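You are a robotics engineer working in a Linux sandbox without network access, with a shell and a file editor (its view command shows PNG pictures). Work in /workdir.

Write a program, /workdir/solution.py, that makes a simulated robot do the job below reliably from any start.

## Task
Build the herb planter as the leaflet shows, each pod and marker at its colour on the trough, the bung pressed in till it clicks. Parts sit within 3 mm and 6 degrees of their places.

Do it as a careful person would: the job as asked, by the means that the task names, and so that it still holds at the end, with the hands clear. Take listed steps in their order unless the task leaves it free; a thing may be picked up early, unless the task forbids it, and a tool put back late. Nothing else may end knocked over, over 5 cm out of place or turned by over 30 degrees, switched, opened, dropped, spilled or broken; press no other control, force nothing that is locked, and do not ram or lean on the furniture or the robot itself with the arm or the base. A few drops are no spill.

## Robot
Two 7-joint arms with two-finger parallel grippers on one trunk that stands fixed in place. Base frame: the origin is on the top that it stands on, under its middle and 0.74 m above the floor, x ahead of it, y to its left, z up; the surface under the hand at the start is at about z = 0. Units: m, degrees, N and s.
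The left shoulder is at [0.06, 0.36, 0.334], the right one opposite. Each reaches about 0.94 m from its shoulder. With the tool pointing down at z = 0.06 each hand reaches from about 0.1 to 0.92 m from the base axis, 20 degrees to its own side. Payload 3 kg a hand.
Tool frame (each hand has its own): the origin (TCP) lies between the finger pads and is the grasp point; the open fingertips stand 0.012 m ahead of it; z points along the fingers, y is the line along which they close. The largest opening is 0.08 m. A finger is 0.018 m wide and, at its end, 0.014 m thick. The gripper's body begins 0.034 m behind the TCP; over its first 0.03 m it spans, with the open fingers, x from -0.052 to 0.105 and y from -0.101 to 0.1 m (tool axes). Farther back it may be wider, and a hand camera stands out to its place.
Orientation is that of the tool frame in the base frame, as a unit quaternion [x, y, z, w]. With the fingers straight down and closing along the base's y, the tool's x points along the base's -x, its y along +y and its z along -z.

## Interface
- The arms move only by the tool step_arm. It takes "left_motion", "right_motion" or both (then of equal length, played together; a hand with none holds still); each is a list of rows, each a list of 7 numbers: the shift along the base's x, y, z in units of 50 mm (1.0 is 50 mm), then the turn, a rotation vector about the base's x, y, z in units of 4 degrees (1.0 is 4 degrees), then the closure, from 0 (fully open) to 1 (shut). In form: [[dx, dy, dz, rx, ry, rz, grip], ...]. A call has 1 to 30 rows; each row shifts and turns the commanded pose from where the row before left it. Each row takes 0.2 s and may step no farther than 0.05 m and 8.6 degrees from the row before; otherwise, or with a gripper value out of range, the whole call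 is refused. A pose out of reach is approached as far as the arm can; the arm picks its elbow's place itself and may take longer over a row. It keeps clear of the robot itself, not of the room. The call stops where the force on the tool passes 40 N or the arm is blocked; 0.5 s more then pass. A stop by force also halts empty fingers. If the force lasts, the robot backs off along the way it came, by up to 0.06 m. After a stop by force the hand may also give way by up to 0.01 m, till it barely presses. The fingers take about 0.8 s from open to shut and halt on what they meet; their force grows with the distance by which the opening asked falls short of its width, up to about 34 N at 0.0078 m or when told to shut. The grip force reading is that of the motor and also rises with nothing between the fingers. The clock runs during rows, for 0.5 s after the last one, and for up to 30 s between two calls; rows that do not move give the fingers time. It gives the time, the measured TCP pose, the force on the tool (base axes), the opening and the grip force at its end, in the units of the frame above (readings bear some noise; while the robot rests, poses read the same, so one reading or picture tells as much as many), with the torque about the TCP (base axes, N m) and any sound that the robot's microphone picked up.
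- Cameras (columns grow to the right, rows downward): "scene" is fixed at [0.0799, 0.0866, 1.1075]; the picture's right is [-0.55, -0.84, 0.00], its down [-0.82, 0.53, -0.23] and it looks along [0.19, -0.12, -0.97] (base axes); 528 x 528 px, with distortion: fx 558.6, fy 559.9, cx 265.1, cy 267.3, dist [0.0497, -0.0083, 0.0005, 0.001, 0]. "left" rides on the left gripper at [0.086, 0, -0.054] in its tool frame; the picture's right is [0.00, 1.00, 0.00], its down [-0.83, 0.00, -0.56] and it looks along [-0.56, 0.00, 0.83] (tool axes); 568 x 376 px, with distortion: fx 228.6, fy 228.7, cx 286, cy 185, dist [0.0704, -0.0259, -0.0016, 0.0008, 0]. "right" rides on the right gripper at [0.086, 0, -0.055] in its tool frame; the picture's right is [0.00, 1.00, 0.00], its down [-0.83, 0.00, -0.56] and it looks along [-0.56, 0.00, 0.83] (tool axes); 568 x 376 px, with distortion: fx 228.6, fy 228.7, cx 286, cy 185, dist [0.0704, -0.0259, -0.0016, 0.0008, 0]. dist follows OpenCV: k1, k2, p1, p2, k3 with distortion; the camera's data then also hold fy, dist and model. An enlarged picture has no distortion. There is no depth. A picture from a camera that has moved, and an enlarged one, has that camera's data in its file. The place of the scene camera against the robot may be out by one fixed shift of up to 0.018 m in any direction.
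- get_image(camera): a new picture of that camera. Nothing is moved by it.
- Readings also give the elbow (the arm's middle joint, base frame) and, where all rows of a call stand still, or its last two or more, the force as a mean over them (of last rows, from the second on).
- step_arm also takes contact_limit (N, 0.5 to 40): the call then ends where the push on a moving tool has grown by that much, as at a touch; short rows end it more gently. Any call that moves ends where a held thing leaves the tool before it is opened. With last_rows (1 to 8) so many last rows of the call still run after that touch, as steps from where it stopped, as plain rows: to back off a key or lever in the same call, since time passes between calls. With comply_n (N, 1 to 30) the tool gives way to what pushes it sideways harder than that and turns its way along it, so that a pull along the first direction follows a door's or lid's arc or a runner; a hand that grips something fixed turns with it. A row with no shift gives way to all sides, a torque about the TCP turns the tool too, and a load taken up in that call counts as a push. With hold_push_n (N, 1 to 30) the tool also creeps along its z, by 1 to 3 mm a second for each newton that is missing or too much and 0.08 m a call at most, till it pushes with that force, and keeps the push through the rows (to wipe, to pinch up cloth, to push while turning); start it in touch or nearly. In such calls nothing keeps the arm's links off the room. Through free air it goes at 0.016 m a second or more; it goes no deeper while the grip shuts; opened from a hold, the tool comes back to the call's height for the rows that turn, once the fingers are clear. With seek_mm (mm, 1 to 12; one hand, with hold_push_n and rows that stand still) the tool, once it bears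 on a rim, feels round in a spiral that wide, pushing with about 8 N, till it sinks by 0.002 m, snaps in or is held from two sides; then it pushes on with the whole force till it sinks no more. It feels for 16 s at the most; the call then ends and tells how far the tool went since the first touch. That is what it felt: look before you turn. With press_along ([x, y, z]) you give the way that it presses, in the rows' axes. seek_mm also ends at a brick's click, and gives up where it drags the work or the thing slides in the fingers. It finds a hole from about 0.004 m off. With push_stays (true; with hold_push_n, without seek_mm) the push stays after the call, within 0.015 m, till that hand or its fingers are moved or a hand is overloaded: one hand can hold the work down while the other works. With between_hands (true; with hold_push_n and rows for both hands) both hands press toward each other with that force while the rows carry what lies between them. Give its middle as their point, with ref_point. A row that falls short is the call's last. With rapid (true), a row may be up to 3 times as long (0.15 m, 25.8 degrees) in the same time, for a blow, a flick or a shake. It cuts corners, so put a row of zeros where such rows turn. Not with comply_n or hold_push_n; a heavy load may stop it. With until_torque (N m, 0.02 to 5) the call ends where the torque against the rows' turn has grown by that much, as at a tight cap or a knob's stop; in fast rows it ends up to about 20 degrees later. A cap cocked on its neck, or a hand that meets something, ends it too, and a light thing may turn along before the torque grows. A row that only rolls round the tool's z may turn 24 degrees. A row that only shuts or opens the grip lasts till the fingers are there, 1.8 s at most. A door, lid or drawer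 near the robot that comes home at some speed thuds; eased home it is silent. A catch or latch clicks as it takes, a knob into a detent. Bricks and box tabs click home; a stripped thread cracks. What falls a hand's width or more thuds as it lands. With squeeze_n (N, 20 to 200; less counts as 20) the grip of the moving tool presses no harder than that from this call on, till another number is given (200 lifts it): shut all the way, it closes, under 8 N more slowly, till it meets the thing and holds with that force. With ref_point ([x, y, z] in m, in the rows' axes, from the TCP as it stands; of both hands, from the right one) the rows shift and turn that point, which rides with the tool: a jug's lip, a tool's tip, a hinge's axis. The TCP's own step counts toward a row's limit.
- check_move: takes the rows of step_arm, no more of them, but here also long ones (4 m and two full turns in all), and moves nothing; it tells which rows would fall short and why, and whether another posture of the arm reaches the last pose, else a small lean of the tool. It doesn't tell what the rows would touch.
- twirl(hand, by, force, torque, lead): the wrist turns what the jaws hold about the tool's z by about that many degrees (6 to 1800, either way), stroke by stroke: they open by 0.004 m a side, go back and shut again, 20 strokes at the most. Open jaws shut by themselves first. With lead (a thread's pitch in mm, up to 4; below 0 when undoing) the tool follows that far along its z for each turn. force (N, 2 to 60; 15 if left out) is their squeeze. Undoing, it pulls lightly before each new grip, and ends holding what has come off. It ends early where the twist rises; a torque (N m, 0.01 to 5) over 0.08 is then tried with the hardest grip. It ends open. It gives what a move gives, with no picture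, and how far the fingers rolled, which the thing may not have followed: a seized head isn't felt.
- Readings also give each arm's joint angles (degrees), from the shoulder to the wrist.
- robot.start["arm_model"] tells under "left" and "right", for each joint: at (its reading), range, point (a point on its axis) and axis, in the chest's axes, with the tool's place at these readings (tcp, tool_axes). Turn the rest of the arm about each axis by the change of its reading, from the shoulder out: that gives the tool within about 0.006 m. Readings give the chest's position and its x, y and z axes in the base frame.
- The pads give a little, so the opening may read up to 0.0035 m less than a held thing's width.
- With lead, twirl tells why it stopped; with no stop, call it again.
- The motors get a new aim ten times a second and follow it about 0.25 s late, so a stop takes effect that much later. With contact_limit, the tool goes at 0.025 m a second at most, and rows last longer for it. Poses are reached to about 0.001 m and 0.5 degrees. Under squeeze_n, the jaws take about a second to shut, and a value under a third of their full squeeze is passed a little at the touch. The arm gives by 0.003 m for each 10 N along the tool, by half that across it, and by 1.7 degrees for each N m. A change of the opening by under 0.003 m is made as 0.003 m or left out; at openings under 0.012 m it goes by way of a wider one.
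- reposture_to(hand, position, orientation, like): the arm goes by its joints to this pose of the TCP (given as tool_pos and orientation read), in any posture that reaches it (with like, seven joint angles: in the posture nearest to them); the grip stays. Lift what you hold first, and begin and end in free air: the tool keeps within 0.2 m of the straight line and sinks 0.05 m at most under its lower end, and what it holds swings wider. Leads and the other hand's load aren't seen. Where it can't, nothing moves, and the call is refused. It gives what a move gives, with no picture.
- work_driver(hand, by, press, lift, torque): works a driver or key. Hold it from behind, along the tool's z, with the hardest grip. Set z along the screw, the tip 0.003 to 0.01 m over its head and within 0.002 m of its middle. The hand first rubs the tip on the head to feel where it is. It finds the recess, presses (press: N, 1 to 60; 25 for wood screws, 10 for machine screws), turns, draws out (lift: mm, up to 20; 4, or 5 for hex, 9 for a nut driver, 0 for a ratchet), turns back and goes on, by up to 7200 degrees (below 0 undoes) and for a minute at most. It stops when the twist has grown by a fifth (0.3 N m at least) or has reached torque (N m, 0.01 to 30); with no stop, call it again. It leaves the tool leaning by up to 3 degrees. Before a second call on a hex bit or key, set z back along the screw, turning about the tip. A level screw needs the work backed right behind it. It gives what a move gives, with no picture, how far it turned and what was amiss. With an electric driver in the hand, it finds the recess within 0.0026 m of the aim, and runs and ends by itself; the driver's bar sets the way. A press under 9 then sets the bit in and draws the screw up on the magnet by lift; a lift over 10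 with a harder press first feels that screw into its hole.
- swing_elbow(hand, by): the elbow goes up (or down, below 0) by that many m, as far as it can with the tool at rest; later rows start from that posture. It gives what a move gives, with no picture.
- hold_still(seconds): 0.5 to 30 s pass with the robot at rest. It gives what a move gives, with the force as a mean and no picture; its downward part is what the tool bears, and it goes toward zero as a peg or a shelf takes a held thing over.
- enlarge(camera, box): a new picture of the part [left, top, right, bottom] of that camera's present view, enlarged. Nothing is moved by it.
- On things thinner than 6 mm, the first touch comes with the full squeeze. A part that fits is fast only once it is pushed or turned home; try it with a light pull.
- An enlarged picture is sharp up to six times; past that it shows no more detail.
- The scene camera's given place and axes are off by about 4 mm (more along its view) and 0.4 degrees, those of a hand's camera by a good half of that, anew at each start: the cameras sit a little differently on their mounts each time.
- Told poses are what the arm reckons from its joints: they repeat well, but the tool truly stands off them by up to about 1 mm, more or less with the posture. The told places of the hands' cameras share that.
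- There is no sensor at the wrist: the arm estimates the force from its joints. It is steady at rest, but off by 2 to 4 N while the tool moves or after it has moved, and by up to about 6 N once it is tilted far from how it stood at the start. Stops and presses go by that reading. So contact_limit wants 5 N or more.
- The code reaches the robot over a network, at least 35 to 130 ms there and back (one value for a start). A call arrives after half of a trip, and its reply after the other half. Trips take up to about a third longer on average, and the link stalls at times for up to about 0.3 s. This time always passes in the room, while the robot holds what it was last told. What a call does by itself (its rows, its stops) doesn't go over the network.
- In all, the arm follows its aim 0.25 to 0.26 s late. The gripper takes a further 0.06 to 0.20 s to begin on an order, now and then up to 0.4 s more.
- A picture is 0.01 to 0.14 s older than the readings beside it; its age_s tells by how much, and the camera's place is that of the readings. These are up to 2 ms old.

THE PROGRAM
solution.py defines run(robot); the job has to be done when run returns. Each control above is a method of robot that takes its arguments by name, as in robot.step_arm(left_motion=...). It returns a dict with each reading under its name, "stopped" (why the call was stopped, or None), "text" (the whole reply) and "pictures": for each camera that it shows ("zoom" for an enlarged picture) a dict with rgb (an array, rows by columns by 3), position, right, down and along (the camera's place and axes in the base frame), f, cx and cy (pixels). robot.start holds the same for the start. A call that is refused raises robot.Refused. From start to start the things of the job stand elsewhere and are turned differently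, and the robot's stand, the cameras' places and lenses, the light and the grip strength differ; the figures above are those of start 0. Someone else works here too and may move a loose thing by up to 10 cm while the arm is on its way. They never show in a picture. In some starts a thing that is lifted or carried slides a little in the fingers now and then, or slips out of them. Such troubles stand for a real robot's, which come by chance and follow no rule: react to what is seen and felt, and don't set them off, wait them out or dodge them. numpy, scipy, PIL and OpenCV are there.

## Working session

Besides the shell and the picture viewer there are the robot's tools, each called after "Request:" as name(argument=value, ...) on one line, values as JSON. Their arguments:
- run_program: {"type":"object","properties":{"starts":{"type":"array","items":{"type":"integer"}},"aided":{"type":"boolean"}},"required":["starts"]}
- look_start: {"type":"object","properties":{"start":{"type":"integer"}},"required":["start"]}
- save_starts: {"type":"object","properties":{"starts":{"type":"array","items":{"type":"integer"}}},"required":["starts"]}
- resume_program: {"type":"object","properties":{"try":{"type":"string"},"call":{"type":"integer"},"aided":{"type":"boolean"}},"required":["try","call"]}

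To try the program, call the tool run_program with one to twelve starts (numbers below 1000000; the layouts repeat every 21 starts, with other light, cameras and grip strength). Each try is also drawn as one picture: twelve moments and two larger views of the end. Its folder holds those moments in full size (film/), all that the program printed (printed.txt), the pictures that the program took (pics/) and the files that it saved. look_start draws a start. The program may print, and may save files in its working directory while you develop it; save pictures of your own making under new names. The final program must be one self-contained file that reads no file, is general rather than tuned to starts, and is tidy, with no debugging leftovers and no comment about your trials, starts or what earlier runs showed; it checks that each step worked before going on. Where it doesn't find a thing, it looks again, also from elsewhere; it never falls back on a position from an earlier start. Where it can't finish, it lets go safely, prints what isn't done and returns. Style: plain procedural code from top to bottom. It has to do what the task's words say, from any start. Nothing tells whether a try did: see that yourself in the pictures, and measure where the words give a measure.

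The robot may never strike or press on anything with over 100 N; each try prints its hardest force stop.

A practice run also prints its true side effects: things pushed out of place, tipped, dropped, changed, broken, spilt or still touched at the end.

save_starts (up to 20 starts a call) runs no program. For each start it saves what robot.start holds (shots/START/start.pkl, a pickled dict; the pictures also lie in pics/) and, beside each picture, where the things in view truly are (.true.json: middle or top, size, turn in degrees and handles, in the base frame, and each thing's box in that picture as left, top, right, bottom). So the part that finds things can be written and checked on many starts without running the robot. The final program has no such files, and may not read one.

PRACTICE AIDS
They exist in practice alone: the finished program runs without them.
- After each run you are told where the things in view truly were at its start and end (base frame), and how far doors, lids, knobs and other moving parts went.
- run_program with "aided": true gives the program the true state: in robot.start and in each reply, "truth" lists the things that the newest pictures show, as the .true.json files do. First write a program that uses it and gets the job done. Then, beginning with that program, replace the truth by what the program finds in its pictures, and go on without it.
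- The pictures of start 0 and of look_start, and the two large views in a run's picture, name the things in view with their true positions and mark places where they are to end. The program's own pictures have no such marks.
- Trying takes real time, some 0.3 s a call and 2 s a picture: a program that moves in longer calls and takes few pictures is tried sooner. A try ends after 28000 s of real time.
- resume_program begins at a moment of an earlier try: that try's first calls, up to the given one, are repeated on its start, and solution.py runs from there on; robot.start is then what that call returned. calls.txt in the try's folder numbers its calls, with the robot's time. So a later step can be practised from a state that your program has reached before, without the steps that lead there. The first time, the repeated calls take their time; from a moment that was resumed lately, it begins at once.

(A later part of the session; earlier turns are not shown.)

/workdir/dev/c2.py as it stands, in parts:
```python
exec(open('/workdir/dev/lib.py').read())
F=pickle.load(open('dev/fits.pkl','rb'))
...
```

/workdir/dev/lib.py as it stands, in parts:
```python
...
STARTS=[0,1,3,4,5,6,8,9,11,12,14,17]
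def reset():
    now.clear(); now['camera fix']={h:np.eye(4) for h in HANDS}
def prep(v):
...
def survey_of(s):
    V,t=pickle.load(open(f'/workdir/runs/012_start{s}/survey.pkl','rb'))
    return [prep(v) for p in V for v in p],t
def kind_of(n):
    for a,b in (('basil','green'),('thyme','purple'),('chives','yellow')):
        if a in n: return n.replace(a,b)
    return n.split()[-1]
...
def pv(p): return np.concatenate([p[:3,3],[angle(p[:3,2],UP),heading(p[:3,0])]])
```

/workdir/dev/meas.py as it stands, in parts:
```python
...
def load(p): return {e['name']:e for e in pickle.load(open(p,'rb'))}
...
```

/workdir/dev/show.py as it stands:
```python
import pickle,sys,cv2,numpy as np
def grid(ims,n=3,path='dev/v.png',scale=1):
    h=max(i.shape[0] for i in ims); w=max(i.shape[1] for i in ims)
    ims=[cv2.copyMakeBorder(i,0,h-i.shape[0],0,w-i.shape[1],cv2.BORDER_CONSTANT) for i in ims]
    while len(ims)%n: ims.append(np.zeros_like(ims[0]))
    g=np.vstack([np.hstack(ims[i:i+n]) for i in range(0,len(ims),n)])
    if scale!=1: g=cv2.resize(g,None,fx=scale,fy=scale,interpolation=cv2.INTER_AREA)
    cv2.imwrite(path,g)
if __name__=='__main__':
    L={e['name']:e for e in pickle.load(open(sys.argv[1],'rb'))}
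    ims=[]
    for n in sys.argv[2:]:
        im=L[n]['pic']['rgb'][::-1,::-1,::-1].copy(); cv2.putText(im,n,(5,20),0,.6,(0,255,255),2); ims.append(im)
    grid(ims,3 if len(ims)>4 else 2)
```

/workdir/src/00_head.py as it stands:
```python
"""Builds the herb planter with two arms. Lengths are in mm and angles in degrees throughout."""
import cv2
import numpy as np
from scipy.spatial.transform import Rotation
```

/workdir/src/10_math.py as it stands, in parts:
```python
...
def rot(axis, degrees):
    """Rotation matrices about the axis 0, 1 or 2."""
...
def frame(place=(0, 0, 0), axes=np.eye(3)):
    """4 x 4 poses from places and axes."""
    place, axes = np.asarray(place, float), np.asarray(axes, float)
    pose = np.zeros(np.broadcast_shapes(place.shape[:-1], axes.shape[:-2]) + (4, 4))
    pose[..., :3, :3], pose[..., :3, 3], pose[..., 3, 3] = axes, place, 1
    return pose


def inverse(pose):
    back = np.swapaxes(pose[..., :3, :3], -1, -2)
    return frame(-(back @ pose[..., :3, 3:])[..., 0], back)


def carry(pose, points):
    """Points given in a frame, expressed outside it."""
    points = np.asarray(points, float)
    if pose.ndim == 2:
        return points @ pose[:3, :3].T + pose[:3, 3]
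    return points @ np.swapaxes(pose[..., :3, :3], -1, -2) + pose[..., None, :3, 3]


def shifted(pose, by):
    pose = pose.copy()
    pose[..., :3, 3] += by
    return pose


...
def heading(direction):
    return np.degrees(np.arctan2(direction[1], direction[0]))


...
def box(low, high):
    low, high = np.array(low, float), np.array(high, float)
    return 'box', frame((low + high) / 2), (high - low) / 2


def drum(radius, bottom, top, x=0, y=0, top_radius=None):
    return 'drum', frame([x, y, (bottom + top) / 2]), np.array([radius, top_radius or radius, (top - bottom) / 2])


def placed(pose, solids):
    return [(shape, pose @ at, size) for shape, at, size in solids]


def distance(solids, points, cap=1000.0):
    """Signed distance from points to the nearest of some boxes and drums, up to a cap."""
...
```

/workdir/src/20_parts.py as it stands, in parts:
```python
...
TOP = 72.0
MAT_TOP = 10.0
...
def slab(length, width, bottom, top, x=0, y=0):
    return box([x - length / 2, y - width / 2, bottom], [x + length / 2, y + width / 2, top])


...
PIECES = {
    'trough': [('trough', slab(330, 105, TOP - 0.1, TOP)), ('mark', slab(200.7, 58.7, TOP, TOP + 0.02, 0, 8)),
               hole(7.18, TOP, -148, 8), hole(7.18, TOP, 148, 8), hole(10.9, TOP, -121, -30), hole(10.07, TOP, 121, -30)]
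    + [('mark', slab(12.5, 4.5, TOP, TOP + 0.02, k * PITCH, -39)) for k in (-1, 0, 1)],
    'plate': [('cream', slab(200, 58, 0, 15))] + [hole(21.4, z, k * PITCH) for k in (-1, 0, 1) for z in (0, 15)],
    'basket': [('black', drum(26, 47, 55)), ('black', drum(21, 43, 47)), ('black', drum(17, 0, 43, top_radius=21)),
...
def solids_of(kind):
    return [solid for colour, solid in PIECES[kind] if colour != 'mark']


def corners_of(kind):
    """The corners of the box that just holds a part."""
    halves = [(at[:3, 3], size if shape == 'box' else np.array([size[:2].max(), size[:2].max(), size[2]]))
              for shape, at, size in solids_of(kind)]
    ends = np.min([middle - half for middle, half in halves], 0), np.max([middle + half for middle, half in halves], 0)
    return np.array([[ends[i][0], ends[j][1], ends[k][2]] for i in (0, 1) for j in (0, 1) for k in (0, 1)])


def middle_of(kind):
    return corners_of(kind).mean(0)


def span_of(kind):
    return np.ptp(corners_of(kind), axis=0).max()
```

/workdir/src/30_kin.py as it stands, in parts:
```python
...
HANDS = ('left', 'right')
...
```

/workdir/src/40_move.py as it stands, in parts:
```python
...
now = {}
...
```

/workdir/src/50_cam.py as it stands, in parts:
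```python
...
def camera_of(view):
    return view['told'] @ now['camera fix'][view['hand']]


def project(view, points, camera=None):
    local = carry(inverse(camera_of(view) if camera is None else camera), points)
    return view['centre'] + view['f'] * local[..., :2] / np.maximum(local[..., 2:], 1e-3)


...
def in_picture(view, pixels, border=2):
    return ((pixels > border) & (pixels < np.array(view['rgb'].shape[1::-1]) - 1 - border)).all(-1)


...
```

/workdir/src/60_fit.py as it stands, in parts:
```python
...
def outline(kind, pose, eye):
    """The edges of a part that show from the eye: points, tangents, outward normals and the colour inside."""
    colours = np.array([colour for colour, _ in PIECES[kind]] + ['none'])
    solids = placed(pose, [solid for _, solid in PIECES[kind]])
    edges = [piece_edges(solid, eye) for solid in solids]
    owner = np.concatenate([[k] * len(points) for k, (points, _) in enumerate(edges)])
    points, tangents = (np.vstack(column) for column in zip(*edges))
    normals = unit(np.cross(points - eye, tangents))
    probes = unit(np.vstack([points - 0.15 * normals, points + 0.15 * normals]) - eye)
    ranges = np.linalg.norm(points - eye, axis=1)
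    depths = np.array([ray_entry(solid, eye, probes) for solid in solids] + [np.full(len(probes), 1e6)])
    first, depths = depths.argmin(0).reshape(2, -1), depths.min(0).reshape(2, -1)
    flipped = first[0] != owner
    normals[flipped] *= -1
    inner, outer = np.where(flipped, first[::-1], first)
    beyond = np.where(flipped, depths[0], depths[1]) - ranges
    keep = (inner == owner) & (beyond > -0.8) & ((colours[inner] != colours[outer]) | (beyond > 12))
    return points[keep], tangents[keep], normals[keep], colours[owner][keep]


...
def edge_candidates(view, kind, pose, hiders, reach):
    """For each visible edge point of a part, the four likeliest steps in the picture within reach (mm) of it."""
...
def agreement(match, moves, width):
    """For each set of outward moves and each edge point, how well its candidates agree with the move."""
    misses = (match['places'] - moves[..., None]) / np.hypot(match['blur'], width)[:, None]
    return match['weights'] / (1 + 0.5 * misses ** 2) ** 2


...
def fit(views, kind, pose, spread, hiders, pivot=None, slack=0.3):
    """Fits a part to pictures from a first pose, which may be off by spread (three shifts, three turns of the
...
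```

View /workdir/dev/v.png

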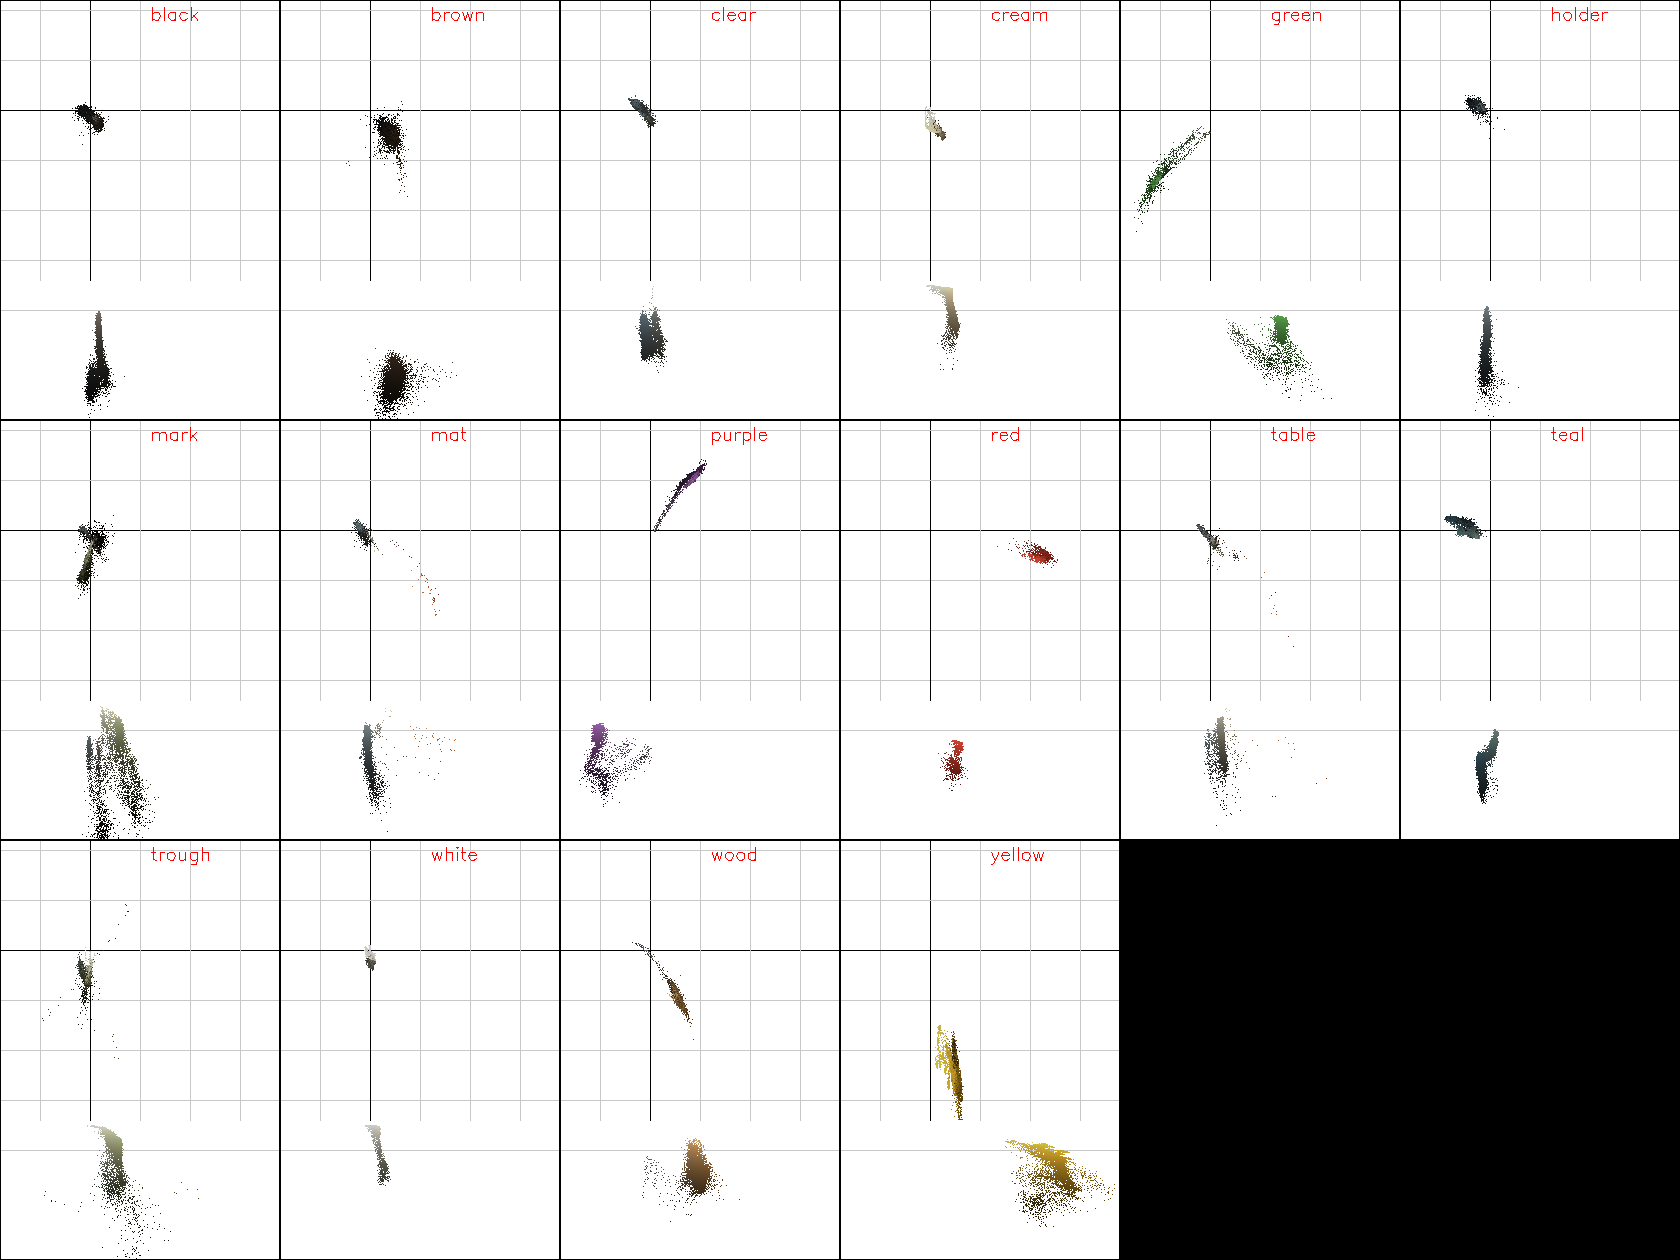

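```bash
cd /workdir && cat > src/55_colour.py <<'E'
# ---------------------------------------------------------------- colours

# Ranges of log(red / green), log(blue / green) and log brightness for each colour, and how soft their ends are.
COLOURS = {
    'trough': [(-0.12, 0.01, -0.50, -0.20, 3.3, 6, 0.025)],
    'cream': [(0.05, 0.18, -0.36, -0.17, 4.3, 6, 0.02), (-0.02, 0.12, -0.25, 0.03, 5.47, 6, 0.02)],
    'white': [(-0.03, 0.04, -0.08, 0.03, 5.2, 6, 0.02), (0.0, 0.12, -0.22, -0.05, 5.42, 6, 0.02)],
    'black': [(-0.08, 0.12, -0.18, 0.02, 0, 3.7, 0.03), (0.05, 0.12, -0.13, -0.05, 0, 4.7, 0.015)],
    'brown': [(0.15, 0.36, -0.45, -0.15, 0, 4.2, 0.03)],
    'wood': [(0.22, 0.42, -0.7, -0.38, 4.1, 5.4, 0.04)],
    'teal': [(-0.5, -0.19, -0.12, 0.16, 3.3, 5.5, 0.025)],
    'green': [(-0.8, -0.33, -1.0, -0.42, 0, 6, 0.06)],
    'purple': [(0.22, 0.65, 0.28, 0.75, 0, 6, 0.06)],
    'yellow': [(0.0, 0.4, -1.9, -0.85, 3.3, 6, 0.06)],
    'orange': [(0.5, 0.9, -1.1, -0.45, 3.3, 6, 0.06)],
    'red': [(0.85, 1.4, -0.42, -0.05, 3.3, 6, 0.06)],
}
TROUGH_TINT = np.array([-0.025, -0.27])


def tint_of(rgb):
    logs = np.log(rgb + np.float32(8))
    return logs[..., 0] - logs[..., 1], logs[..., 2] - logs[..., 1], logs.sum(-1) / 3


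def likeness(view, colour, rgb):
    """From 0 to 1, how well some pixels of a view match a colour."""
    red, blue, light = tint_of(rgb)
    cast = np.float32(now['colour cast'][view['hand']])
    best = 0
    for *ends, softness in COLOURS[colour]:
        excess = sum(((value - np.clip(value, low, high)) / soft) ** 2 for value, low, high, soft
                     in zip((red - cast[0], blue - cast[1], light), ends[::2], ends[1::2], (softness, softness, 0.1)))
        best = np.maximum(best, np.exp(-0.5 * excess))
    return best


def edge_weight(view, colour, contrast, inside, outside):
    """How much a step in a picture looks like the border of a piece of this colour."""
    if colour == 'clear':
        return 0.8 * contrast ** 2 / (contrast ** 2 + 0.04 ** 2) * (inside[..., 0] < outside[..., 0])
    match = likeness(view, colour, inside) * (1 - 0.5 * likeness(view, colour, outside))
    return contrast ** 2 / (contrast ** 2 + 0.07 ** 2) * (0.3 + 0.7 * match)


def balance_colours(views, trough):
    """Takes each camera's colour cast from the top of the trough."""
    spots = carry(trough, [(u, v, TOP) for u in np.arange(-155, 156, 10) for v in (45, -47)])
    for hand in HANDS:
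        samples = []
        for view in views:
            pixels = project(view, spots)
            if view['hand'] == hand:
                columns, rows = pixels[in_picture(view, pixels)].round().astype(int).T
                samples.extend(view['smooth'][rows, columns])
        samples = np.array([sample for sample in samples if 60 < sample[1] < 235])
        if len(samples) > 10:
            now['colour cast'][hand] = np.clip(np.median(tint_of(samples)[:2], axis=1) - TROUGH_TINT, -0.12, 0.12)
E
python3 - <<'E'
s=open('/workdir/src/60_fit.py').read()
s=s.replace("""    return points[keep], tangents[keep], normals[keep], colours[owner][keep]""","""    marks = colours[owner] == 'mark'
    normals[marks] *= -1
    inside = colours[np.where(marks, outer, owner)]
    keep &= inside != 'none'
    return points[keep], tangents[keep], normals[keep], inside[keep]""")
open('/workdir/src/60_fit.py','w').write(s)
s=open('/workdir/src/20_parts.py').read()
s+='''

# The mat with its holders and the stands of the lamp bar, in the trough's frame.
FIXTURES = ([box([-400, -141, -5], [385, 158, MAT_TOP]), drum(13, 10, 28, -290, 72), drum(13, 10, 28, -355, 72),
             drum(12, 10, 28, -355, -28), drum(15, 10, 28, -355, -93)]
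            + [slab(42, 14, 10, 27, -290, v) for v in (2, -53, -108)]
            + [drum(22, 10, 19, -225, v) for v in (-92.5, -17.5, 57.5)] + [slab(14, 24, 10, 48, u, 117.3) for u in (-125, 125)])
TROUGH_BODY = slab(330, 105, 0, TOP)

# The tilts at which each kind can come to rest.
RESTS = {'trough': [0], 'plate': [0, 90], 'basket': [0, 80, 180], 'dome': [0, 90, 139], 'bung': [0, 68, 180], 'pod': [0, 86, 180],
         'tube': [0, 90], 'float': [0, 90], 'post': [0, 90], 'bar': [0, 90, 180], 'marker': [0, 90]}


def family(kind):
    return kind.split()[-1]


def is_round(kind):
    return solids_of(kind)[0][0] == 'drum'


@lru_cache(None)
def surface_of(kind, spacing=5.0):
    """Points all over a part's surface."""
    clouds = []
    for shape, at, size in solids_of(kind):
        steps = [np.linspace(-1, 1, int(2 * half / spacing) + 2) for half in size]
        if shape == 'box':
            cloud = np.stack(np.meshgrid(*steps), -1).reshape(-1, 3)
            cloud = cloud[np.abs(cloud).max(1) == 1] * size
        else:
            around = np.linspace(0, 2 * np.pi, 4 * int(1.5 * size[0] / spacing + 2), endpoint=False)
            rings = [(np.interp(z, [-1, 1], size[:2]), z * size[2]) for z in steps[2]]
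            rings += [(share * size[k], z * size[2]) for k, z in enumerate((-1, 1)) for share in (0.3, 0.65)]
            cloud = np.array([(r * np.cos(a), r * np.sin(a), z) for r, z in rings for a in around])
        clouds.append(carry(at, cloud))
    return np.vstack(clouds)


def resting(kind, tilt, yaw, spot):
    """A part's pose with its middle over a spot and its lowest point at the spot's height."""
    axes = rot(2, yaw) @ rot(0, tilt)
    place = np.array(spot, float) - axes @ middle_of(kind)
    place[2] = spot[2] - (surface_of(kind) @ axes[2]).min()
    return frame(place, axes)
'''
s=s.replace("def corners_of(kind):","@lru_cache(None)\ndef corners_of(kind):")
open('/workdir/src/20_parts.py','w').write(s)
s=open('/workdir/src/00_head.py').read()
s=s.replace("import cv2","from functools import lru_cache\n\nimport cv2")
open('/workdir/src/00_head.py','w').write(s)
s=open('/workdir/dev/lib.py').read()
s=s.replace("now.clear(); ","now.clear(); now['colour cast']={h:np.zeros(2) for h in HANDS}; now['parts']=[]; ")
open('/workdir/dev/lib.py','w').write(s)
E
cat > src/65_find.py <<'E'
# ---------------------------------------------------------------- finding things

CELL = 3.0
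AREA = np.array([[40.0, -760], [720, 560]])


def telling_colours(kind):
    """The colour that gives a part away, then its others that show well."""
    colours = [colour for colour, _ in PIECES[kind] if colour not in ('mark', 'clear', 'white') or kind == 'bar']
    return [colour for colour in dict.fromkeys(colours) if colour != 'mark']


def colour_volume(views, colours, height):
    """For each cell of the space over the table, the share of the views that show one of these colours there."""
    size = tuple(int(n) for n in (AREA[1] - AREA[0]) / CELL)
    levels = np.arange(0, height + 2 * CELL, 2 * CELL)
    sums = np.zeros((len(levels), size[1], size[0], 2), np.float32)
    for view in views:
        like = np.max([likeness(view, colour, view['smooth']) for colour in colours], 0)
        layers = np.dstack([like, np.ones_like(like)]).astype(np.float32)
        lens = np.array([[view['f'], 0, view['centre'][0]], [0, view['f'], view['centre'][1]], [0, 0, 1]])
        mapping = lens @ inverse(camera_of(view))[:3]
        x, y = np.meshgrid(np.arange(size[0], dtype=np.float32), np.arange(size[1], dtype=np.float32))
        for level, z in enumerate(levels):
            plane = mapping @ np.array([[CELL, 0, AREA[0, 0]], [0, CELL, AREA[0, 1]], [0, 0, z], [0, 0, 1]])
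            ahead = np.float32(plane[2, 0]) * x + np.float32(plane[2, 1]) * y + np.float32(plane[2, 2]) > 60
            sums[level] += cv2.warpPerspective(layers, plane, size, flags=cv2.INTER_LINEAR | cv2.WARP_INVERSE_MAP) * ahead[..., None]
    return sums[..., 0] / (sums[..., 1] + 0.3)


def volume_at(volume, points):
    cells = np.rint((points - [*AREA[0], 0]) / [CELL, CELL, 2 * CELL]).astype(int)
    x, y, z = (np.clip(cells[..., k], 0, volume.shape[2 - k] - 1) for k in range(3))
    return volume[z, y, x]


@lru_cache(None)
def probes_of(kind):
    """Points inside the telling piece of a part, inside the whole of it, and just outside it."""
    colours = telling_colours(kind)
    low, high = corners_of(kind)[[0, -1]]
    cloud = np.random.default_rng(2).uniform(low - 8, high + 8, (30000, 3))
    depth = [distance([solid for colour, solid in PIECES[kind] if colour in some], cloud) for some in (colours[:1], colours)]
    openings = [(shape, at, size + [0, 0, 20]) for colour, (shape, at, size) in PIECES[kind] if colour == 'mark']
    if kind in ('plate', 'trough', 'bar'):
        depth = [np.maximum(d, -distance(openings, cloud)) - 2 * (kind == 'trough') for d in depth]
    inner = [cloud[d < 0.3 * d.min()][:30] for d in depth]
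    return inner[0], inner[1], cloud[(depth[1] > 4) & (depth[1] < 7)][:50]


def guesses(views, kind, floors, count, tilts=None):
    """Resting poses of a kind of part that the colours in the views speak for, best first."""
    colours = telling_colours(kind)
    height = max(floors) + min(span_of(kind), 170 if is_round(kind) else 72)
    telling = colour_volume(views, colours[:1], height)
    whole = telling if len(colours) == 1 else colour_volume(views, colours, height)
    key, inner, outer = probes_of(kind)
    anchor = key[np.argmin(np.linalg.norm(key - key.mean(0), axis=1))]
    found = []
    for floor in floors:
        for tilt in RESTS[family(kind)] if tilts is None else tilts:
            upright = is_round(kind) and tilt in (0, 180)
            yaws = [0] if upright else np.arange(0, 360, min(20, 800 / span_of(kind)))
            rest = resting(kind, tilt, 0, [0, 0, floor])
            level = telling[min(int(round(carry(rest, anchor)[2] / (2 * CELL))), len(telling) - 1)]
            seeds = np.argwhere(level > max(0.2, 0.4 * level.max()))[:, ::-1] * CELL + AREA[0]
            seeds = np.pad(seeds[::1 + len(seeds) // (6000 if upright else 1200)], ((0, 0), (0, 1)))
            for yaw in yaws if len(seeds) else []:
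                pose = frame(axes=rot(2, yaw)) @ rest
                pose[:2, 3] -= carry(pose, anchor)[:2]
                around = carry(pose, outer)
                shares = [volume_at(volume, seeds[:, None] + points).mean(1) for volume, points in (
                    (telling, carry(pose, key)), (whole, carry(pose, inner)), (whole, around[around[:, 2] > floor - 5]))]
                scores = (shares[0] + shares[1]) / 2 - 0.7 * shares[2]
                for _ in range(count):
                    best = scores.argmax()
                    found.append((scores[best], tilt, shifted(pose, seeds[best])))
                    scores[np.linalg.norm(seeds - seeds[best], axis=1) < 25] = -1
    chosen = []
    for score, tilt, pose in sorted(found, key=lambda guess: -guess[0]):
        near = [other for _, other, at in chosen if np.linalg.norm(carry(at, anchor) - carry(pose, anchor)) < 25]
        if score > 0.08 and tilt not in near and len(chosen) < count:
            chosen.append((score, tilt, pose))
    return chosen
E
cat > dev/f1.py <<'E'
exec(open('/workdir/dev/lib.py').read())
F=pickle.load(open('dev/fits.pkl','rb'))
for s in map(int,sys.argv[1:]):
    reset(); V,t=survey_of(s); t0=time.time()
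    T0=F[s][0]
    g=guesses(V,'trough',[72],3); print(s,'trough',[(round(float(a),2),pv(p)-pv(T0)) for a,_,p in g],round(time.time()-t0,1))
    now['camera fix']=F[s][1]; balance_colours(V,T0)
    hid=placed(T0,FIXTURES+[TROUGH_BODY])
    for k in PIECES:
        if k=='trough': continue
        t0=time.time(); g=guesses(V,k,[49] if k=='bar' else [0,10],7 if k in('basket','dome') else 4); t1=time.time()
        print(' ',k,round(t1-t0,1),[np.round(np.array(x['centre'])*1000).tolist() for x in t if kind_of(x['name'])==k])
        for a,tilt,p in g:
            q,sc,n=fit(V,k,p,[3,3,3,6,6,6],hid); print('     %.2f %3d'%(a,tilt),carry(p,middle_of(k)).round(),'->',carry(q,middle_of(k)).round(),pv(q)[3].round(),'%.2f'%sc,n)
E
time python3 dev/f1.py 9
```

```text
9 trough [(0.46, array([ 9.51,  9.73,  0.18, -0.22, 17.7 ])), (0.45, array([-15.72,  -5.57,   0.18,  -0.22, 200.73])), (0.38, array([  9.51, -17.27,   0.18,  -0.22,  17.7 ]))] 1.3
  plate 1.7 [[248.0, -177.0, 18.0]]
     0.63   0 [ 250. -174.   18.] -> [ 248. -178.   17.] 1.0 0.66 2513
     0.61   0 [ 244. -176.   18.] -> [ 248. -178.   17.] 0.0 0.66 2510
     0.50   0 [ 244. -116.   18.] -> [ 248. -112.   17.] 1.0 0.42 2407
     0.50   0 [ 250. -243.   18.] -> [ 249. -244.   17.] 1.0 0.39 2606
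  basket 0.7 [[181.0, -420.0, 22.0], [351.0, -409.0, 38.0], [456.0, -409.0, 38.0]]
     0.61   0 [ 345. -426.   38.] -> [ 347. -420.   36.] 11.0 0.15 847
     0.60  80 [ 338. -422.   22.] -> [ 336. -422.   20.] 78.0 0.08 832
     0.59   0 [ 441. -417.   28.] -> [ 448. -413.   30.] 11.0 0.15 812
     0.59  80 [ 448. -413.   32.] -> [ 455. -417.   34.] 82.0 0.11 960
     0.58 180 [ 447. -404.   38.] -> [ 448. -404.   35.] 176.0 0.15 539
     0.57  80 [ 204. -419.   22.] -> [ 201. -426.   23.] 76.0 0.09 798
     0.56 180 [ 474. -410.   38.] -> [ 468. -409.   37.] 177.0 0.22 475
  dome 0.8 [[284.0, -525.0, 37.0], [366.0, -547.0, 37.0], [515.0, -523.0, 37.0]]
     0.83   0 [ 285. -525.   36.] -> [ 285. -525.   38.] 1.0 0.55 728
     0.81   0 [ 366. -549.   36.] -> [ 366. -547.   37.] 1.0 0.64 704
     0.80   0 [ 516. -525.   36.] -> [ 515. -523.   38.] 1.0 0.61 665
     0.71 139 [256. -85.  35.] -> [254. -86.  38.] 143.0 0.11 965
     0.68 139 [ 279. -263.   35.] -> [ 280. -258.   37.] 141.0 0.08 768
     0.68 139 [ 224. -101.   35.] -> [ 226. -100.   38.] 143.0 0.10 818
     0.67  90 [ 226. -286.   30.] -> [ 225. -285.   29.] 93.0 0.10 1081
  bung 0.3 []
     0.82  68 [ 280. -433.   24.] -> [ 282. -433.   25.] 71.0 0.39 538
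     0.76   0 [ 281. -434.   20.] -> [ 282. -434.   21.] 5.0 0.63 377
     0.73 180 [ 281. -435.   20.] -> [ 282. -434.   28.] 179.0 0.62 450
  tube 0.5 [[265.0, 179.0, 52.0]]
     0.67   0 [263. 177.  52.] -> [264. 178.  50.] 1.0 0.52 107
     0.45  90 [245. 196.  20.] -> [244. 196.  19.] 92.0 0.21 137
     0.26  90 [231. 200.  10.] -> [234. 204.  10.] 88.0 0.19 85
     0.25  90 [263. 178.  20.] -> [262. 176.  19.] 89.0 0.15 185
  float 0.6 [[330.0, 180.0, 60.0]]
     0.80   0 [329. 179.  60.] -> [329. 179.  59.] 1.0 0.70 189
     0.40  90 [315. 194.   7.] -> [318. 193.   3.] 92.0 0.18 77
     0.40  90 [336. 206.   7.] -> [333. 204.   6.] 93.0 0.19 130
     0.21   0 [344. 155.  60.] -> [343. 162.  62.] 9.0 0.09 370
  post 1.5 []
     0.63   0 [431. 118.  95.] -> [430. 115.  94.] 0.0 0.66 283
     0.59   0 [431. 181.  95.] -> [430. 179.  94.] 0.0 0.82 179
     0.53  90 [676. 492.  17.] -> [676. 492.  17.] 85.0 0.60 58
     0.50  90 [694. 515.  17.] -> [694. 515.  16.] 84.0 0.60 52
  bar 2.5 []
     0.71   0 [ 479. -170.   56.] -> [ 479. -174.   56.] 1.0 0.66 2499
     0.64   0 [ 483. -181.   56.] -> [ 479. -175.   56.] 1.0 0.66 2502
     0.63 180 [ 482. -169.   56.] -> [ 479. -174.   56.] 180.0 0.56 1632
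     0.62 180 [ 483. -169.   56.] -> [ 479. -174.   56.] 180.0 0.56 1632
  green pod 1.0 [[341.0, 50.0, 42.0]]
     0.71   0 [342.  48.  42.] -> [342.  50.  40.] 3.0 0.50 575
     0.44 180 [336.  58.  42.] -> [341.  50.  43.] 177.0 0.22 594
     0.32  86 [346.  62.  26.] -> [348.  64.  27.] 87.0 0.07 701
     0.30  86 [342.  71.  26.] -> [344.  77.  31.] 83.0 0.11 774
  green marker 0.4 [[305.0, 114.0, 34.0]]
     0.56   0 [306. 114.  33.] -> [305. 113.  33.] 1.0 0.70 202
     0.42   0 [342.  63.  33.] -> [345.  62.  31.] 4.0 0.18 381
     0.28  90 [334. 156.   2.] -> [334. 156.   2.] 90.0 0.00 0
     0.27  90 [327.  54.  12.] -> [327.  56.  11.] 88.0 0.15 232
  purple pod 0.9 [[469.0, 28.0, 42.0]]
     0.76   0 [468.  27.  42.] -> [470.  27.  41.] 1.0 0.51 796
     0.43 180 [468.  34.  42.] -> [471.  29.  43.] 176.0 0.19 983
     0.32  86 [474.  29.  26.] -> [472.  28.  24.] 92.0 0.12 964
     0.29  86 [469.  39.  16.] -> [469.  39.  17.] 86.0 0.10 908
  purple marker 0.4 [[360.0, 115.0, 34.0]]
     0.60   0 [360. 115.  33.] -> [360. 114.  32.] 1.0 0.70 209
     0.44   0 [473.  43.  33.] -> [472.  45.  33.] 6.0 0.16 568
     0.32  90 [481.  42.  12.] -> [482.  37.  12.] 86.0 0.10 663
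     0.29   0 [489.  21.  33.] -> [484.  19.  35.] 5.0 0.16 561
  yellow pod 0.9 [[170.0, -35.0, 16.0]]
     0.52  86 [167. -32.  16.] -> [171. -37.  16.] 84.0 0.55 943
     0.29   0 [252. 108.  42.] -> [251. 110.  44.] 8.0 0.14 311
     0.28  86 [219. 119.  26.] -> [221. 117.  27.] 86.0 0.12 427
     0.21 180 [243. 124.  42.] -> [236. 120.  41.] 173.0 0.07 345
  yellow marker 0.4 [[250.0, 114.0, 34.0]]
     0.62   0 [252. 111.  33.] -> [250. 112.  33.] 1.0 0.63 187
     0.38   0 [143. -47.  23.] -> [146. -51.  26.] 11.0 0.10 486
     0.32  90 [140. -44.  12.] -> [142. -47.   8.] 90.0 0.08 523
     0.20  90 [243. 130.  12.] -> [242. 128.  11.] 91.0 0.23 263
real	0m22.093s
user	0m26.765s
sys	0m1.357s
```

```bash
cd /workdir && cat > dev/f2.py <<'E'
exec(open('/workdir/dev/lib.py').read())
F=pickle.load(open('dev/fits.pkl','rb'))
s=int(sys.argv[1]); col=sys.argv[2]
reset(); V,t=survey_of(s); now['camera fix']=F[s][1]; balance_colours(V,F[s][0]); print(now['colour cast'])
ims=[]
for i in map(int,sys.argv[3:]):
    v=V[i]; ims.append(v['rgb'][::-1,::-1,::-1].copy())
for i in map(int,sys.argv[3:]):
    v=V[i]; ims.append(np.repeat(np.uint8(255*likeness(v,col,v['smooth']))[::-1,::-1,None],3,2))
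grid(ims,len(ims)//2)
E
python3 dev/f2.py 9 black 8 10 15
```

```text
{'left': array([ 0.02, -0.05]), 'right': array([ 0.02, -0.02])}
```

View /workdir/dev/v.png

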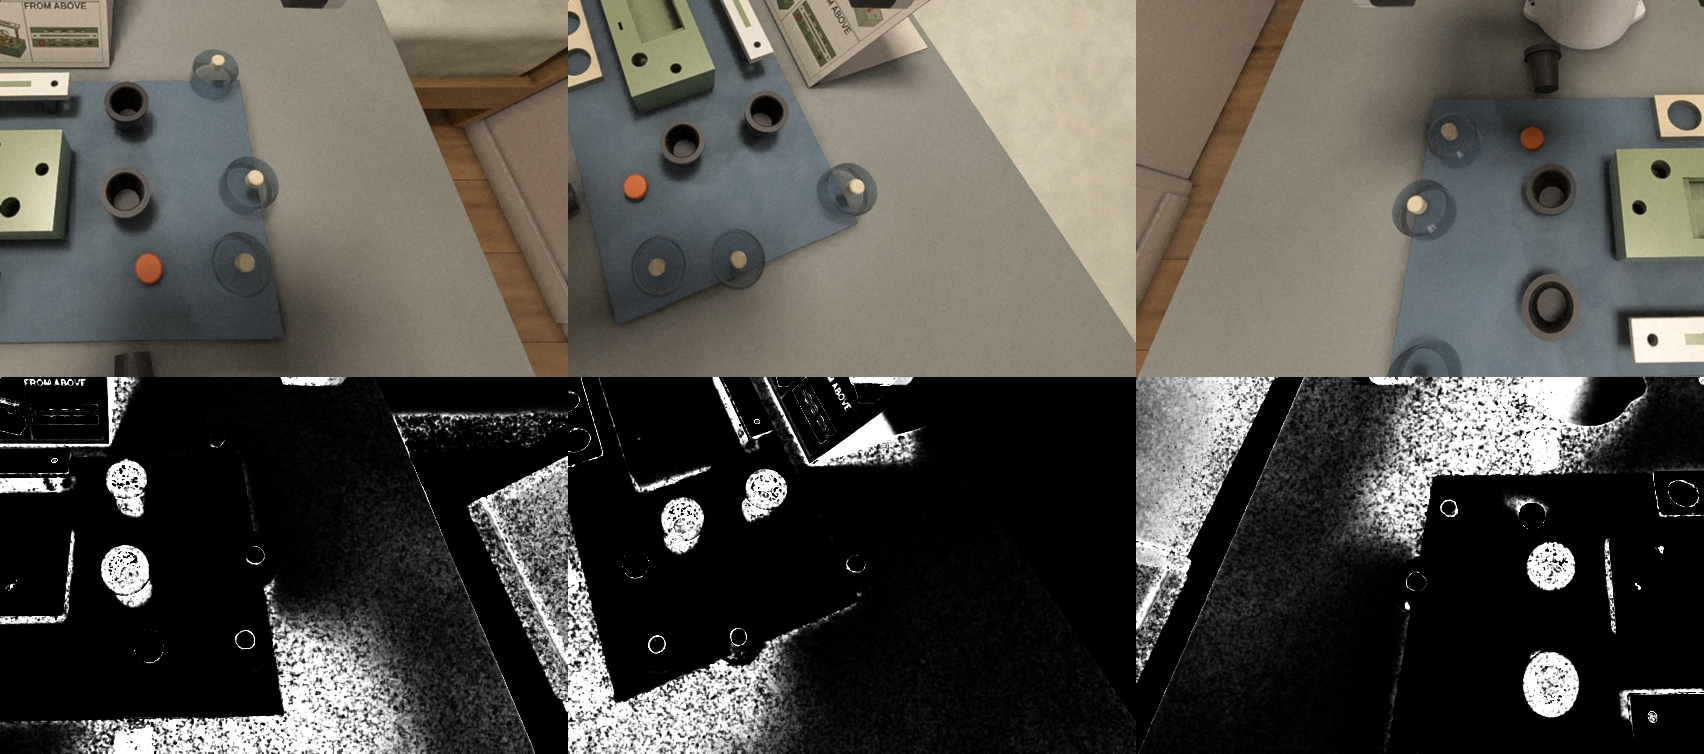

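```bash
cd /workdir && python3 - <<'E'
s=open('/workdir/src/55_colour.py').read()
s=s.replace("'black': [(-0.08, 0.12, -0.18, 0.02, 0, 3.7, 0.03), (0.05, 0.12, -0.13, -0.05, 0, 4.7, 0.015)],","'black': [(-0.03, 0.14, -0.2, 0.0, 0, 3.6, 0.03), (0.04, 0.13, -0.16, -0.04, 0, 4.7, 0.025)],")
s=s.replace('''def edge_weight(''','''def colour_map(view, colour):
    """Where a view shows a colour; black has to be darker than its surroundings, which a broad shadow is not."""
    like = likeness(view, colour, view['smooth'])
    if colour == 'black':
        light = tint_of(cv2.GaussianBlur(view['smooth'], (0, 0), 1.5))[2]
        size = int(min(75 * view['f'] / view['told'][2, 3], 200))
        like *= np.clip((cv2.morphologyEx(light, cv2.MORPH_CLOSE, np.ones((size, size))) - light) / 0.3, 0, 1)
    return like


def edge_weight(''')
open('/workdir/src/55_colour.py','w').write(s)
s=open('/workdir/src/65_find.py').read()
s=s.replace("[likeness(view, colour, view['smooth']) for colour in colours]","[colour_map(view, colour) for colour in colours]")
s=s.replace("AREA = np.array([[40.0, -760], [720, 560]])","AREA = np.array([[40.0, -720], [680, 500]])")
s=s.replace("""    if kind in ('plate', 'trough', 'bar'):
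        depth = [np.maximum(d, -distance(openings, cloud)) - 2 * (kind == 'trough') for d in depth]
""","""    if kind == 'plate':
        depth = [np.maximum(d, -distance(openings, cloud)) for d in depth]
""")
s+='''

def locate(views, kind, floors, hiders, count=5, tilts=None):
    """Poses at which the views show a part of this kind, each with a score, best first."""
    found = []
    for colour_score, _, guess in guesses(views, kind, floors, count, tilts):
        pose = fit(views, kind, guess, [6, 6, 2, 3, 3, 6], hiders, slack=0.6)[0]
        pose, score, seen = fit(views, kind, pose, [2, 2, 2, 5, 5, 4], hiders, slack=0.5)
        lowest = carry(pose, surface_of(kind))[:, 2].min()
        afloat = max(0, np.abs(np.array(floors) - lowest).min() - 2)
        found.append((score * (0.6 + 0.4 * colour_score) * seen / (seen + 25) / (1 + afloat / 12), pose))
    return sorted(found, key=lambda entry: -entry[0])


def find_trough(views):
    """The trough's pose, from its colour and then its edges; None if it is not in the views."""
    volume = colour_volume(views, ['trough'], TOP)
    top = np.argwhere(cv2.blur(volume[int(TOP / (2 * CELL))], (5, 5)) > 0.4)[:, ::-1] * CELL + AREA[0]
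    if len(top) < 200:
        return None
    best = (0.3, None)
    middle = np.median(top, axis=0)
    top = top[np.linalg.norm(top - middle, axis=1) < 200]
    along = np.linalg.eigh(np.cov(top.T))[1][:, 1]
    for yaw in heading(along) + np.array([0, 180]):
        for slide in (0, -25, 25):
            pose = frame([*top.mean(0), 0], rot(2, yaw)) @ frame([slide, 0, 0])
            for spread in ([14, 9, 1, 0.2, 0.2, 3], [4, 4, 1, 0.2, 0.2, 1]):
                pose, score, _ = fit(views, 'trough', pose, spread, [], slack=1.5)
            best = max(best, (score, pose), key=lambda entry: entry[0])
    return best[1]
'''
open('/workdir/src/65_find.py','w').write(s)
E
cat > dev/f1.py <<'E'
exec(open('/workdir/dev/lib.py').read())
F=pickle.load(open('dev/fits.pkl','rb'))
kinds=sys.argv[1].split(',')
for s in (map(int,sys.argv[2:]) if sys.argv[2:] else STARTS):
    reset(); V,t=survey_of(s); t0=time.time()
    T0=F[s][0]
    if 'trough' in kinds:
        T=find_trough(V[:2]); print(s,'trough',None if T is None else pv(T)-pv(T0),round(time.time()-t0,1))
    now['camera fix']=F[s][1]; balance_colours(V,T0)
    hid=placed(T0,FIXTURES+[TROUGH_BODY])
    for k in PIECES:
        if k=='trough' or (family(k) not in kinds): continue
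        t0=time.time(); g=locate(V,k,[49] if k=='bar' else [0,10],hid,14 if k=='basket' else 7 if k=='dome' else 4); t1=time.time()
        tr=[(np.array(x['centre'])*1000,x['tilt']) for x in t if kind_of(x['name'])==k]
        o=[]; got=[]
        for sc,q in g:
            m=carry(q,middle_of(k)); dup=any(np.linalg.norm(m-x)<25 for x in got); 
            d=[np.linalg.norm(m-x) for x,_ in tr]
            if dup and any(abs(pv(q)[3]-a)<8 for x,a in zip(got,gt) if np.linalg.norm(m-x)<25): continue
            if not dup: gt=(gt if got else [])+[pv(q)[3]]; got.append(m)
            o.append(('(%.2f t%d)'%(sc,pv(q)[3])) if dup else '%.2f t%d '%(sc,pv(q)[3])+('OK%.1f/t%d'%(min(d),tr[np.argmin(d)][1]) if d and min(d)<10 else str(m.round().astype(int).tolist())))
        print(s,k,round(t1-t0,1),len(tr),' | '.join(o[:6]))
E
time python3 dev/f1.py trough,basket
```

```text
0 trough [ 0.64 -0.6  -0.57 -0.03  0.13] 1.2
0 basket 4.6 3 0.41 t0 OK2.3/t0 | 0.31 t0 OK2.1/t0 | (0.21 t173) | 0.20 t179 [214, -327, 38] | (0.19 t174) | 0.12 t73 [36, -21, 23]
1 trough [-0.11 -1.26  2.7  -0.18  0.03] 1.1
1 basket 4.7 3 0.38 t1 OK2.6/t0 | 0.36 t2 OK3.2/t0 | 0.33 t2 OK2.5/t0 | (0.19 t176) | (0.19 t175) | (0.18 t178)
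3 trough [ 1.87 -0.11 -1.41 -0.13 -0.05] 1.0
3 basket 4.6 3 0.38 t2 OK2.5/t0 | 0.37 t2 OK2.1/t0 | 0.34 t1 OK2.6/t0 | (0.20 t171) | (0.19 t175) | (0.19 t175)
4 trough [-1.01 -0.18 -0.38 -0.18 -0.46] 1.0
4 basket 4.3 3 0.45 t1 OK1.8/t0 | 0.34 t1 OK1.3/t0 | 0.33 t1 OK1.7/t0 | (0.22 t167) | (0.19 t174) | (0.19 t172)
5 trough [-0.66 -0.36 -3.34 -0.07  0.14] 0.9
5 basket 3.3 3 0.45 t3 OK3.4/t0 | 0.35 t2 OK1.7/t0 | 0.32 t0 OK1.4/t0 | (0.21 t177) | (0.20 t173) | (0.19 t169)
6 trough [-0.95 -0.8  -2.68  0.05  0.35] 0.9
6 basket 4.5 3 0.44 t0 OK1.5/t0 | 0.41 t1 OK2.2/t0 | 0.31 t0 OK2.1/t0 | (0.20 t173) | (0.20 t178) | (0.17 t178)
8 trough [-0.68  0.36 -0.16 -0.08  0.07] 1.0
8 basket 4.3 3 0.41 t0 OK1.6/t0 | 0.32 t2 OK2.0/t0 | 0.31 t1 OK1.5/t0 | (0.20 t175) | (0.20 t169) | (0.17 t177)
9 trough [ 0.07  1.07  1.79 -0.17 -0.3 ] 1.0
9 basket 4.3 3 0.38 t1 OK0.7/t0 | 0.37 t2 OK1.6/t0 | (0.20 t176) | (0.20 t174) | (0.17 t172) | 0.16 t171 OK6.1/t79
11 trough [ 2.15  2.81 -3.32 -0.04 -0.04] 1.1
11 basket 4.5 3 0.39 t0 OK1.3/t0 | 0.34 t0 OK0.7/t0 | (0.19 t175) | (0.18 t177) | 0.16 t8 OK3.8/t26 | (0.15 t176)
12 trough [-0.29  1.54  2.09 -0.06 -0.33] 1.1
12 basket 4.9 3 0.40 t1 OK2.5/t0 | 0.34 t0 OK1.5/t0 | 0.32 t0 OK1.8/t0 | (0.21 t174) | (0.18 t179) | (0.16 t179)
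14 trough [-0.01 -1.49  1.11 -0.09 -0.07] 1.0
14 basket 4.7 3 0.42 t0 OK1.1/t0 | 0.42 t3 OK0.7/t0 | 0.38 t2 OK0.7/t0 | (0.23 t175) | (0.22 t174) | (0.19 t170)
17 trough [-0.39 -2.6   0.84 -0.05 -0.53] 1.0
17 basket 4.5 3 0.35 t2 OK2.9/t0 | 0.32 t1 OK2.8/t0 | 0.31 t0 OK3.2/t0 | (0.19 t172) | (0.19 t175) | (0.19 t174)
real	1m6.383s
user	1m14.593s
sys	0m0.142s
```

```bash
cd /workdir && cat > dev/f3.py <<'E'
exec(open('/workdir/dev/lib.py').read())
F=pickle.load(open('dev/fits.pkl','rb'))
def crop(v,k,p,hid,sc=4,r=45):
    im=cv2.resize(v['rgb'][:,:,::-1].copy(),None,fx=sc,fy=sc,interpolation=cv2.INTER_CUBIC)
    im=np.uint8(255*(im/255.)**.7)
    m=edge_candidates(v,k,p,hid,2)
    if not m: return None
    a=agreement(m,np.zeros(len(m['points'])),.5).max(1)
    for q,w in zip((project(v,m['points'])+.5)*sc-.5,a): cv2.circle(im,(int(q[0]*16),int(q[1]*16)),24,(0,int(255*min(1,w*1.4)),int(255*(1-w))),-1,cv2.LINE_AA,4)
    c=project(v,carry(p,middle_of(k)))*sc
    return cv2.getRectSubPix(im,(2*r*sc-80,2*r*sc-80),tuple(map(float,c)))[::-1,::-1]
if __name__=='__main__':
  ims=[]
  for s,idx in((0,1),(0,5),(9,None),(11,None)):
    reset(); V,t=survey_of(s); now['camera fix']=F[s][1]; balance_colours(V,F[s][0])
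    if idx: k,p,hid=F[s][2][idx]
    else:
        x=[x for x in t if x['tilt']>10 and 'basket' in x['name']][0]; k='basket'; hid=[]; best=(0,)
        for y in range(0,360,20):
            p=frame(np.array(x['centre'])*1000,rot(2,y)@rot(0,x['tilt']))@frame([0,0,-27.5]); q,sc,n=fit(V,k,p,[2,2,2,5,5,5],hid); best=max(best,(sc,y,q),key=lambda a:a[0])
        p=best[2]; print(best[:2],pv(p))
    c=[c for c in (crop(v,k,p,hid) for v in V) if c is not None]; c=c[-6:]; ims+=c+[c[0]*0]*(6-len(c))
  grid(ims,6)
E
python3 dev/f3.py
```

```text
(np.float64(0.47922628508983844), 260) [ 208.59 -417.78   17.47   79.21  -83.7 ]
(np.float64(0.5235656485443654), 240) [ 206.58 -360.08    7.26   24.82 -114.75]
```

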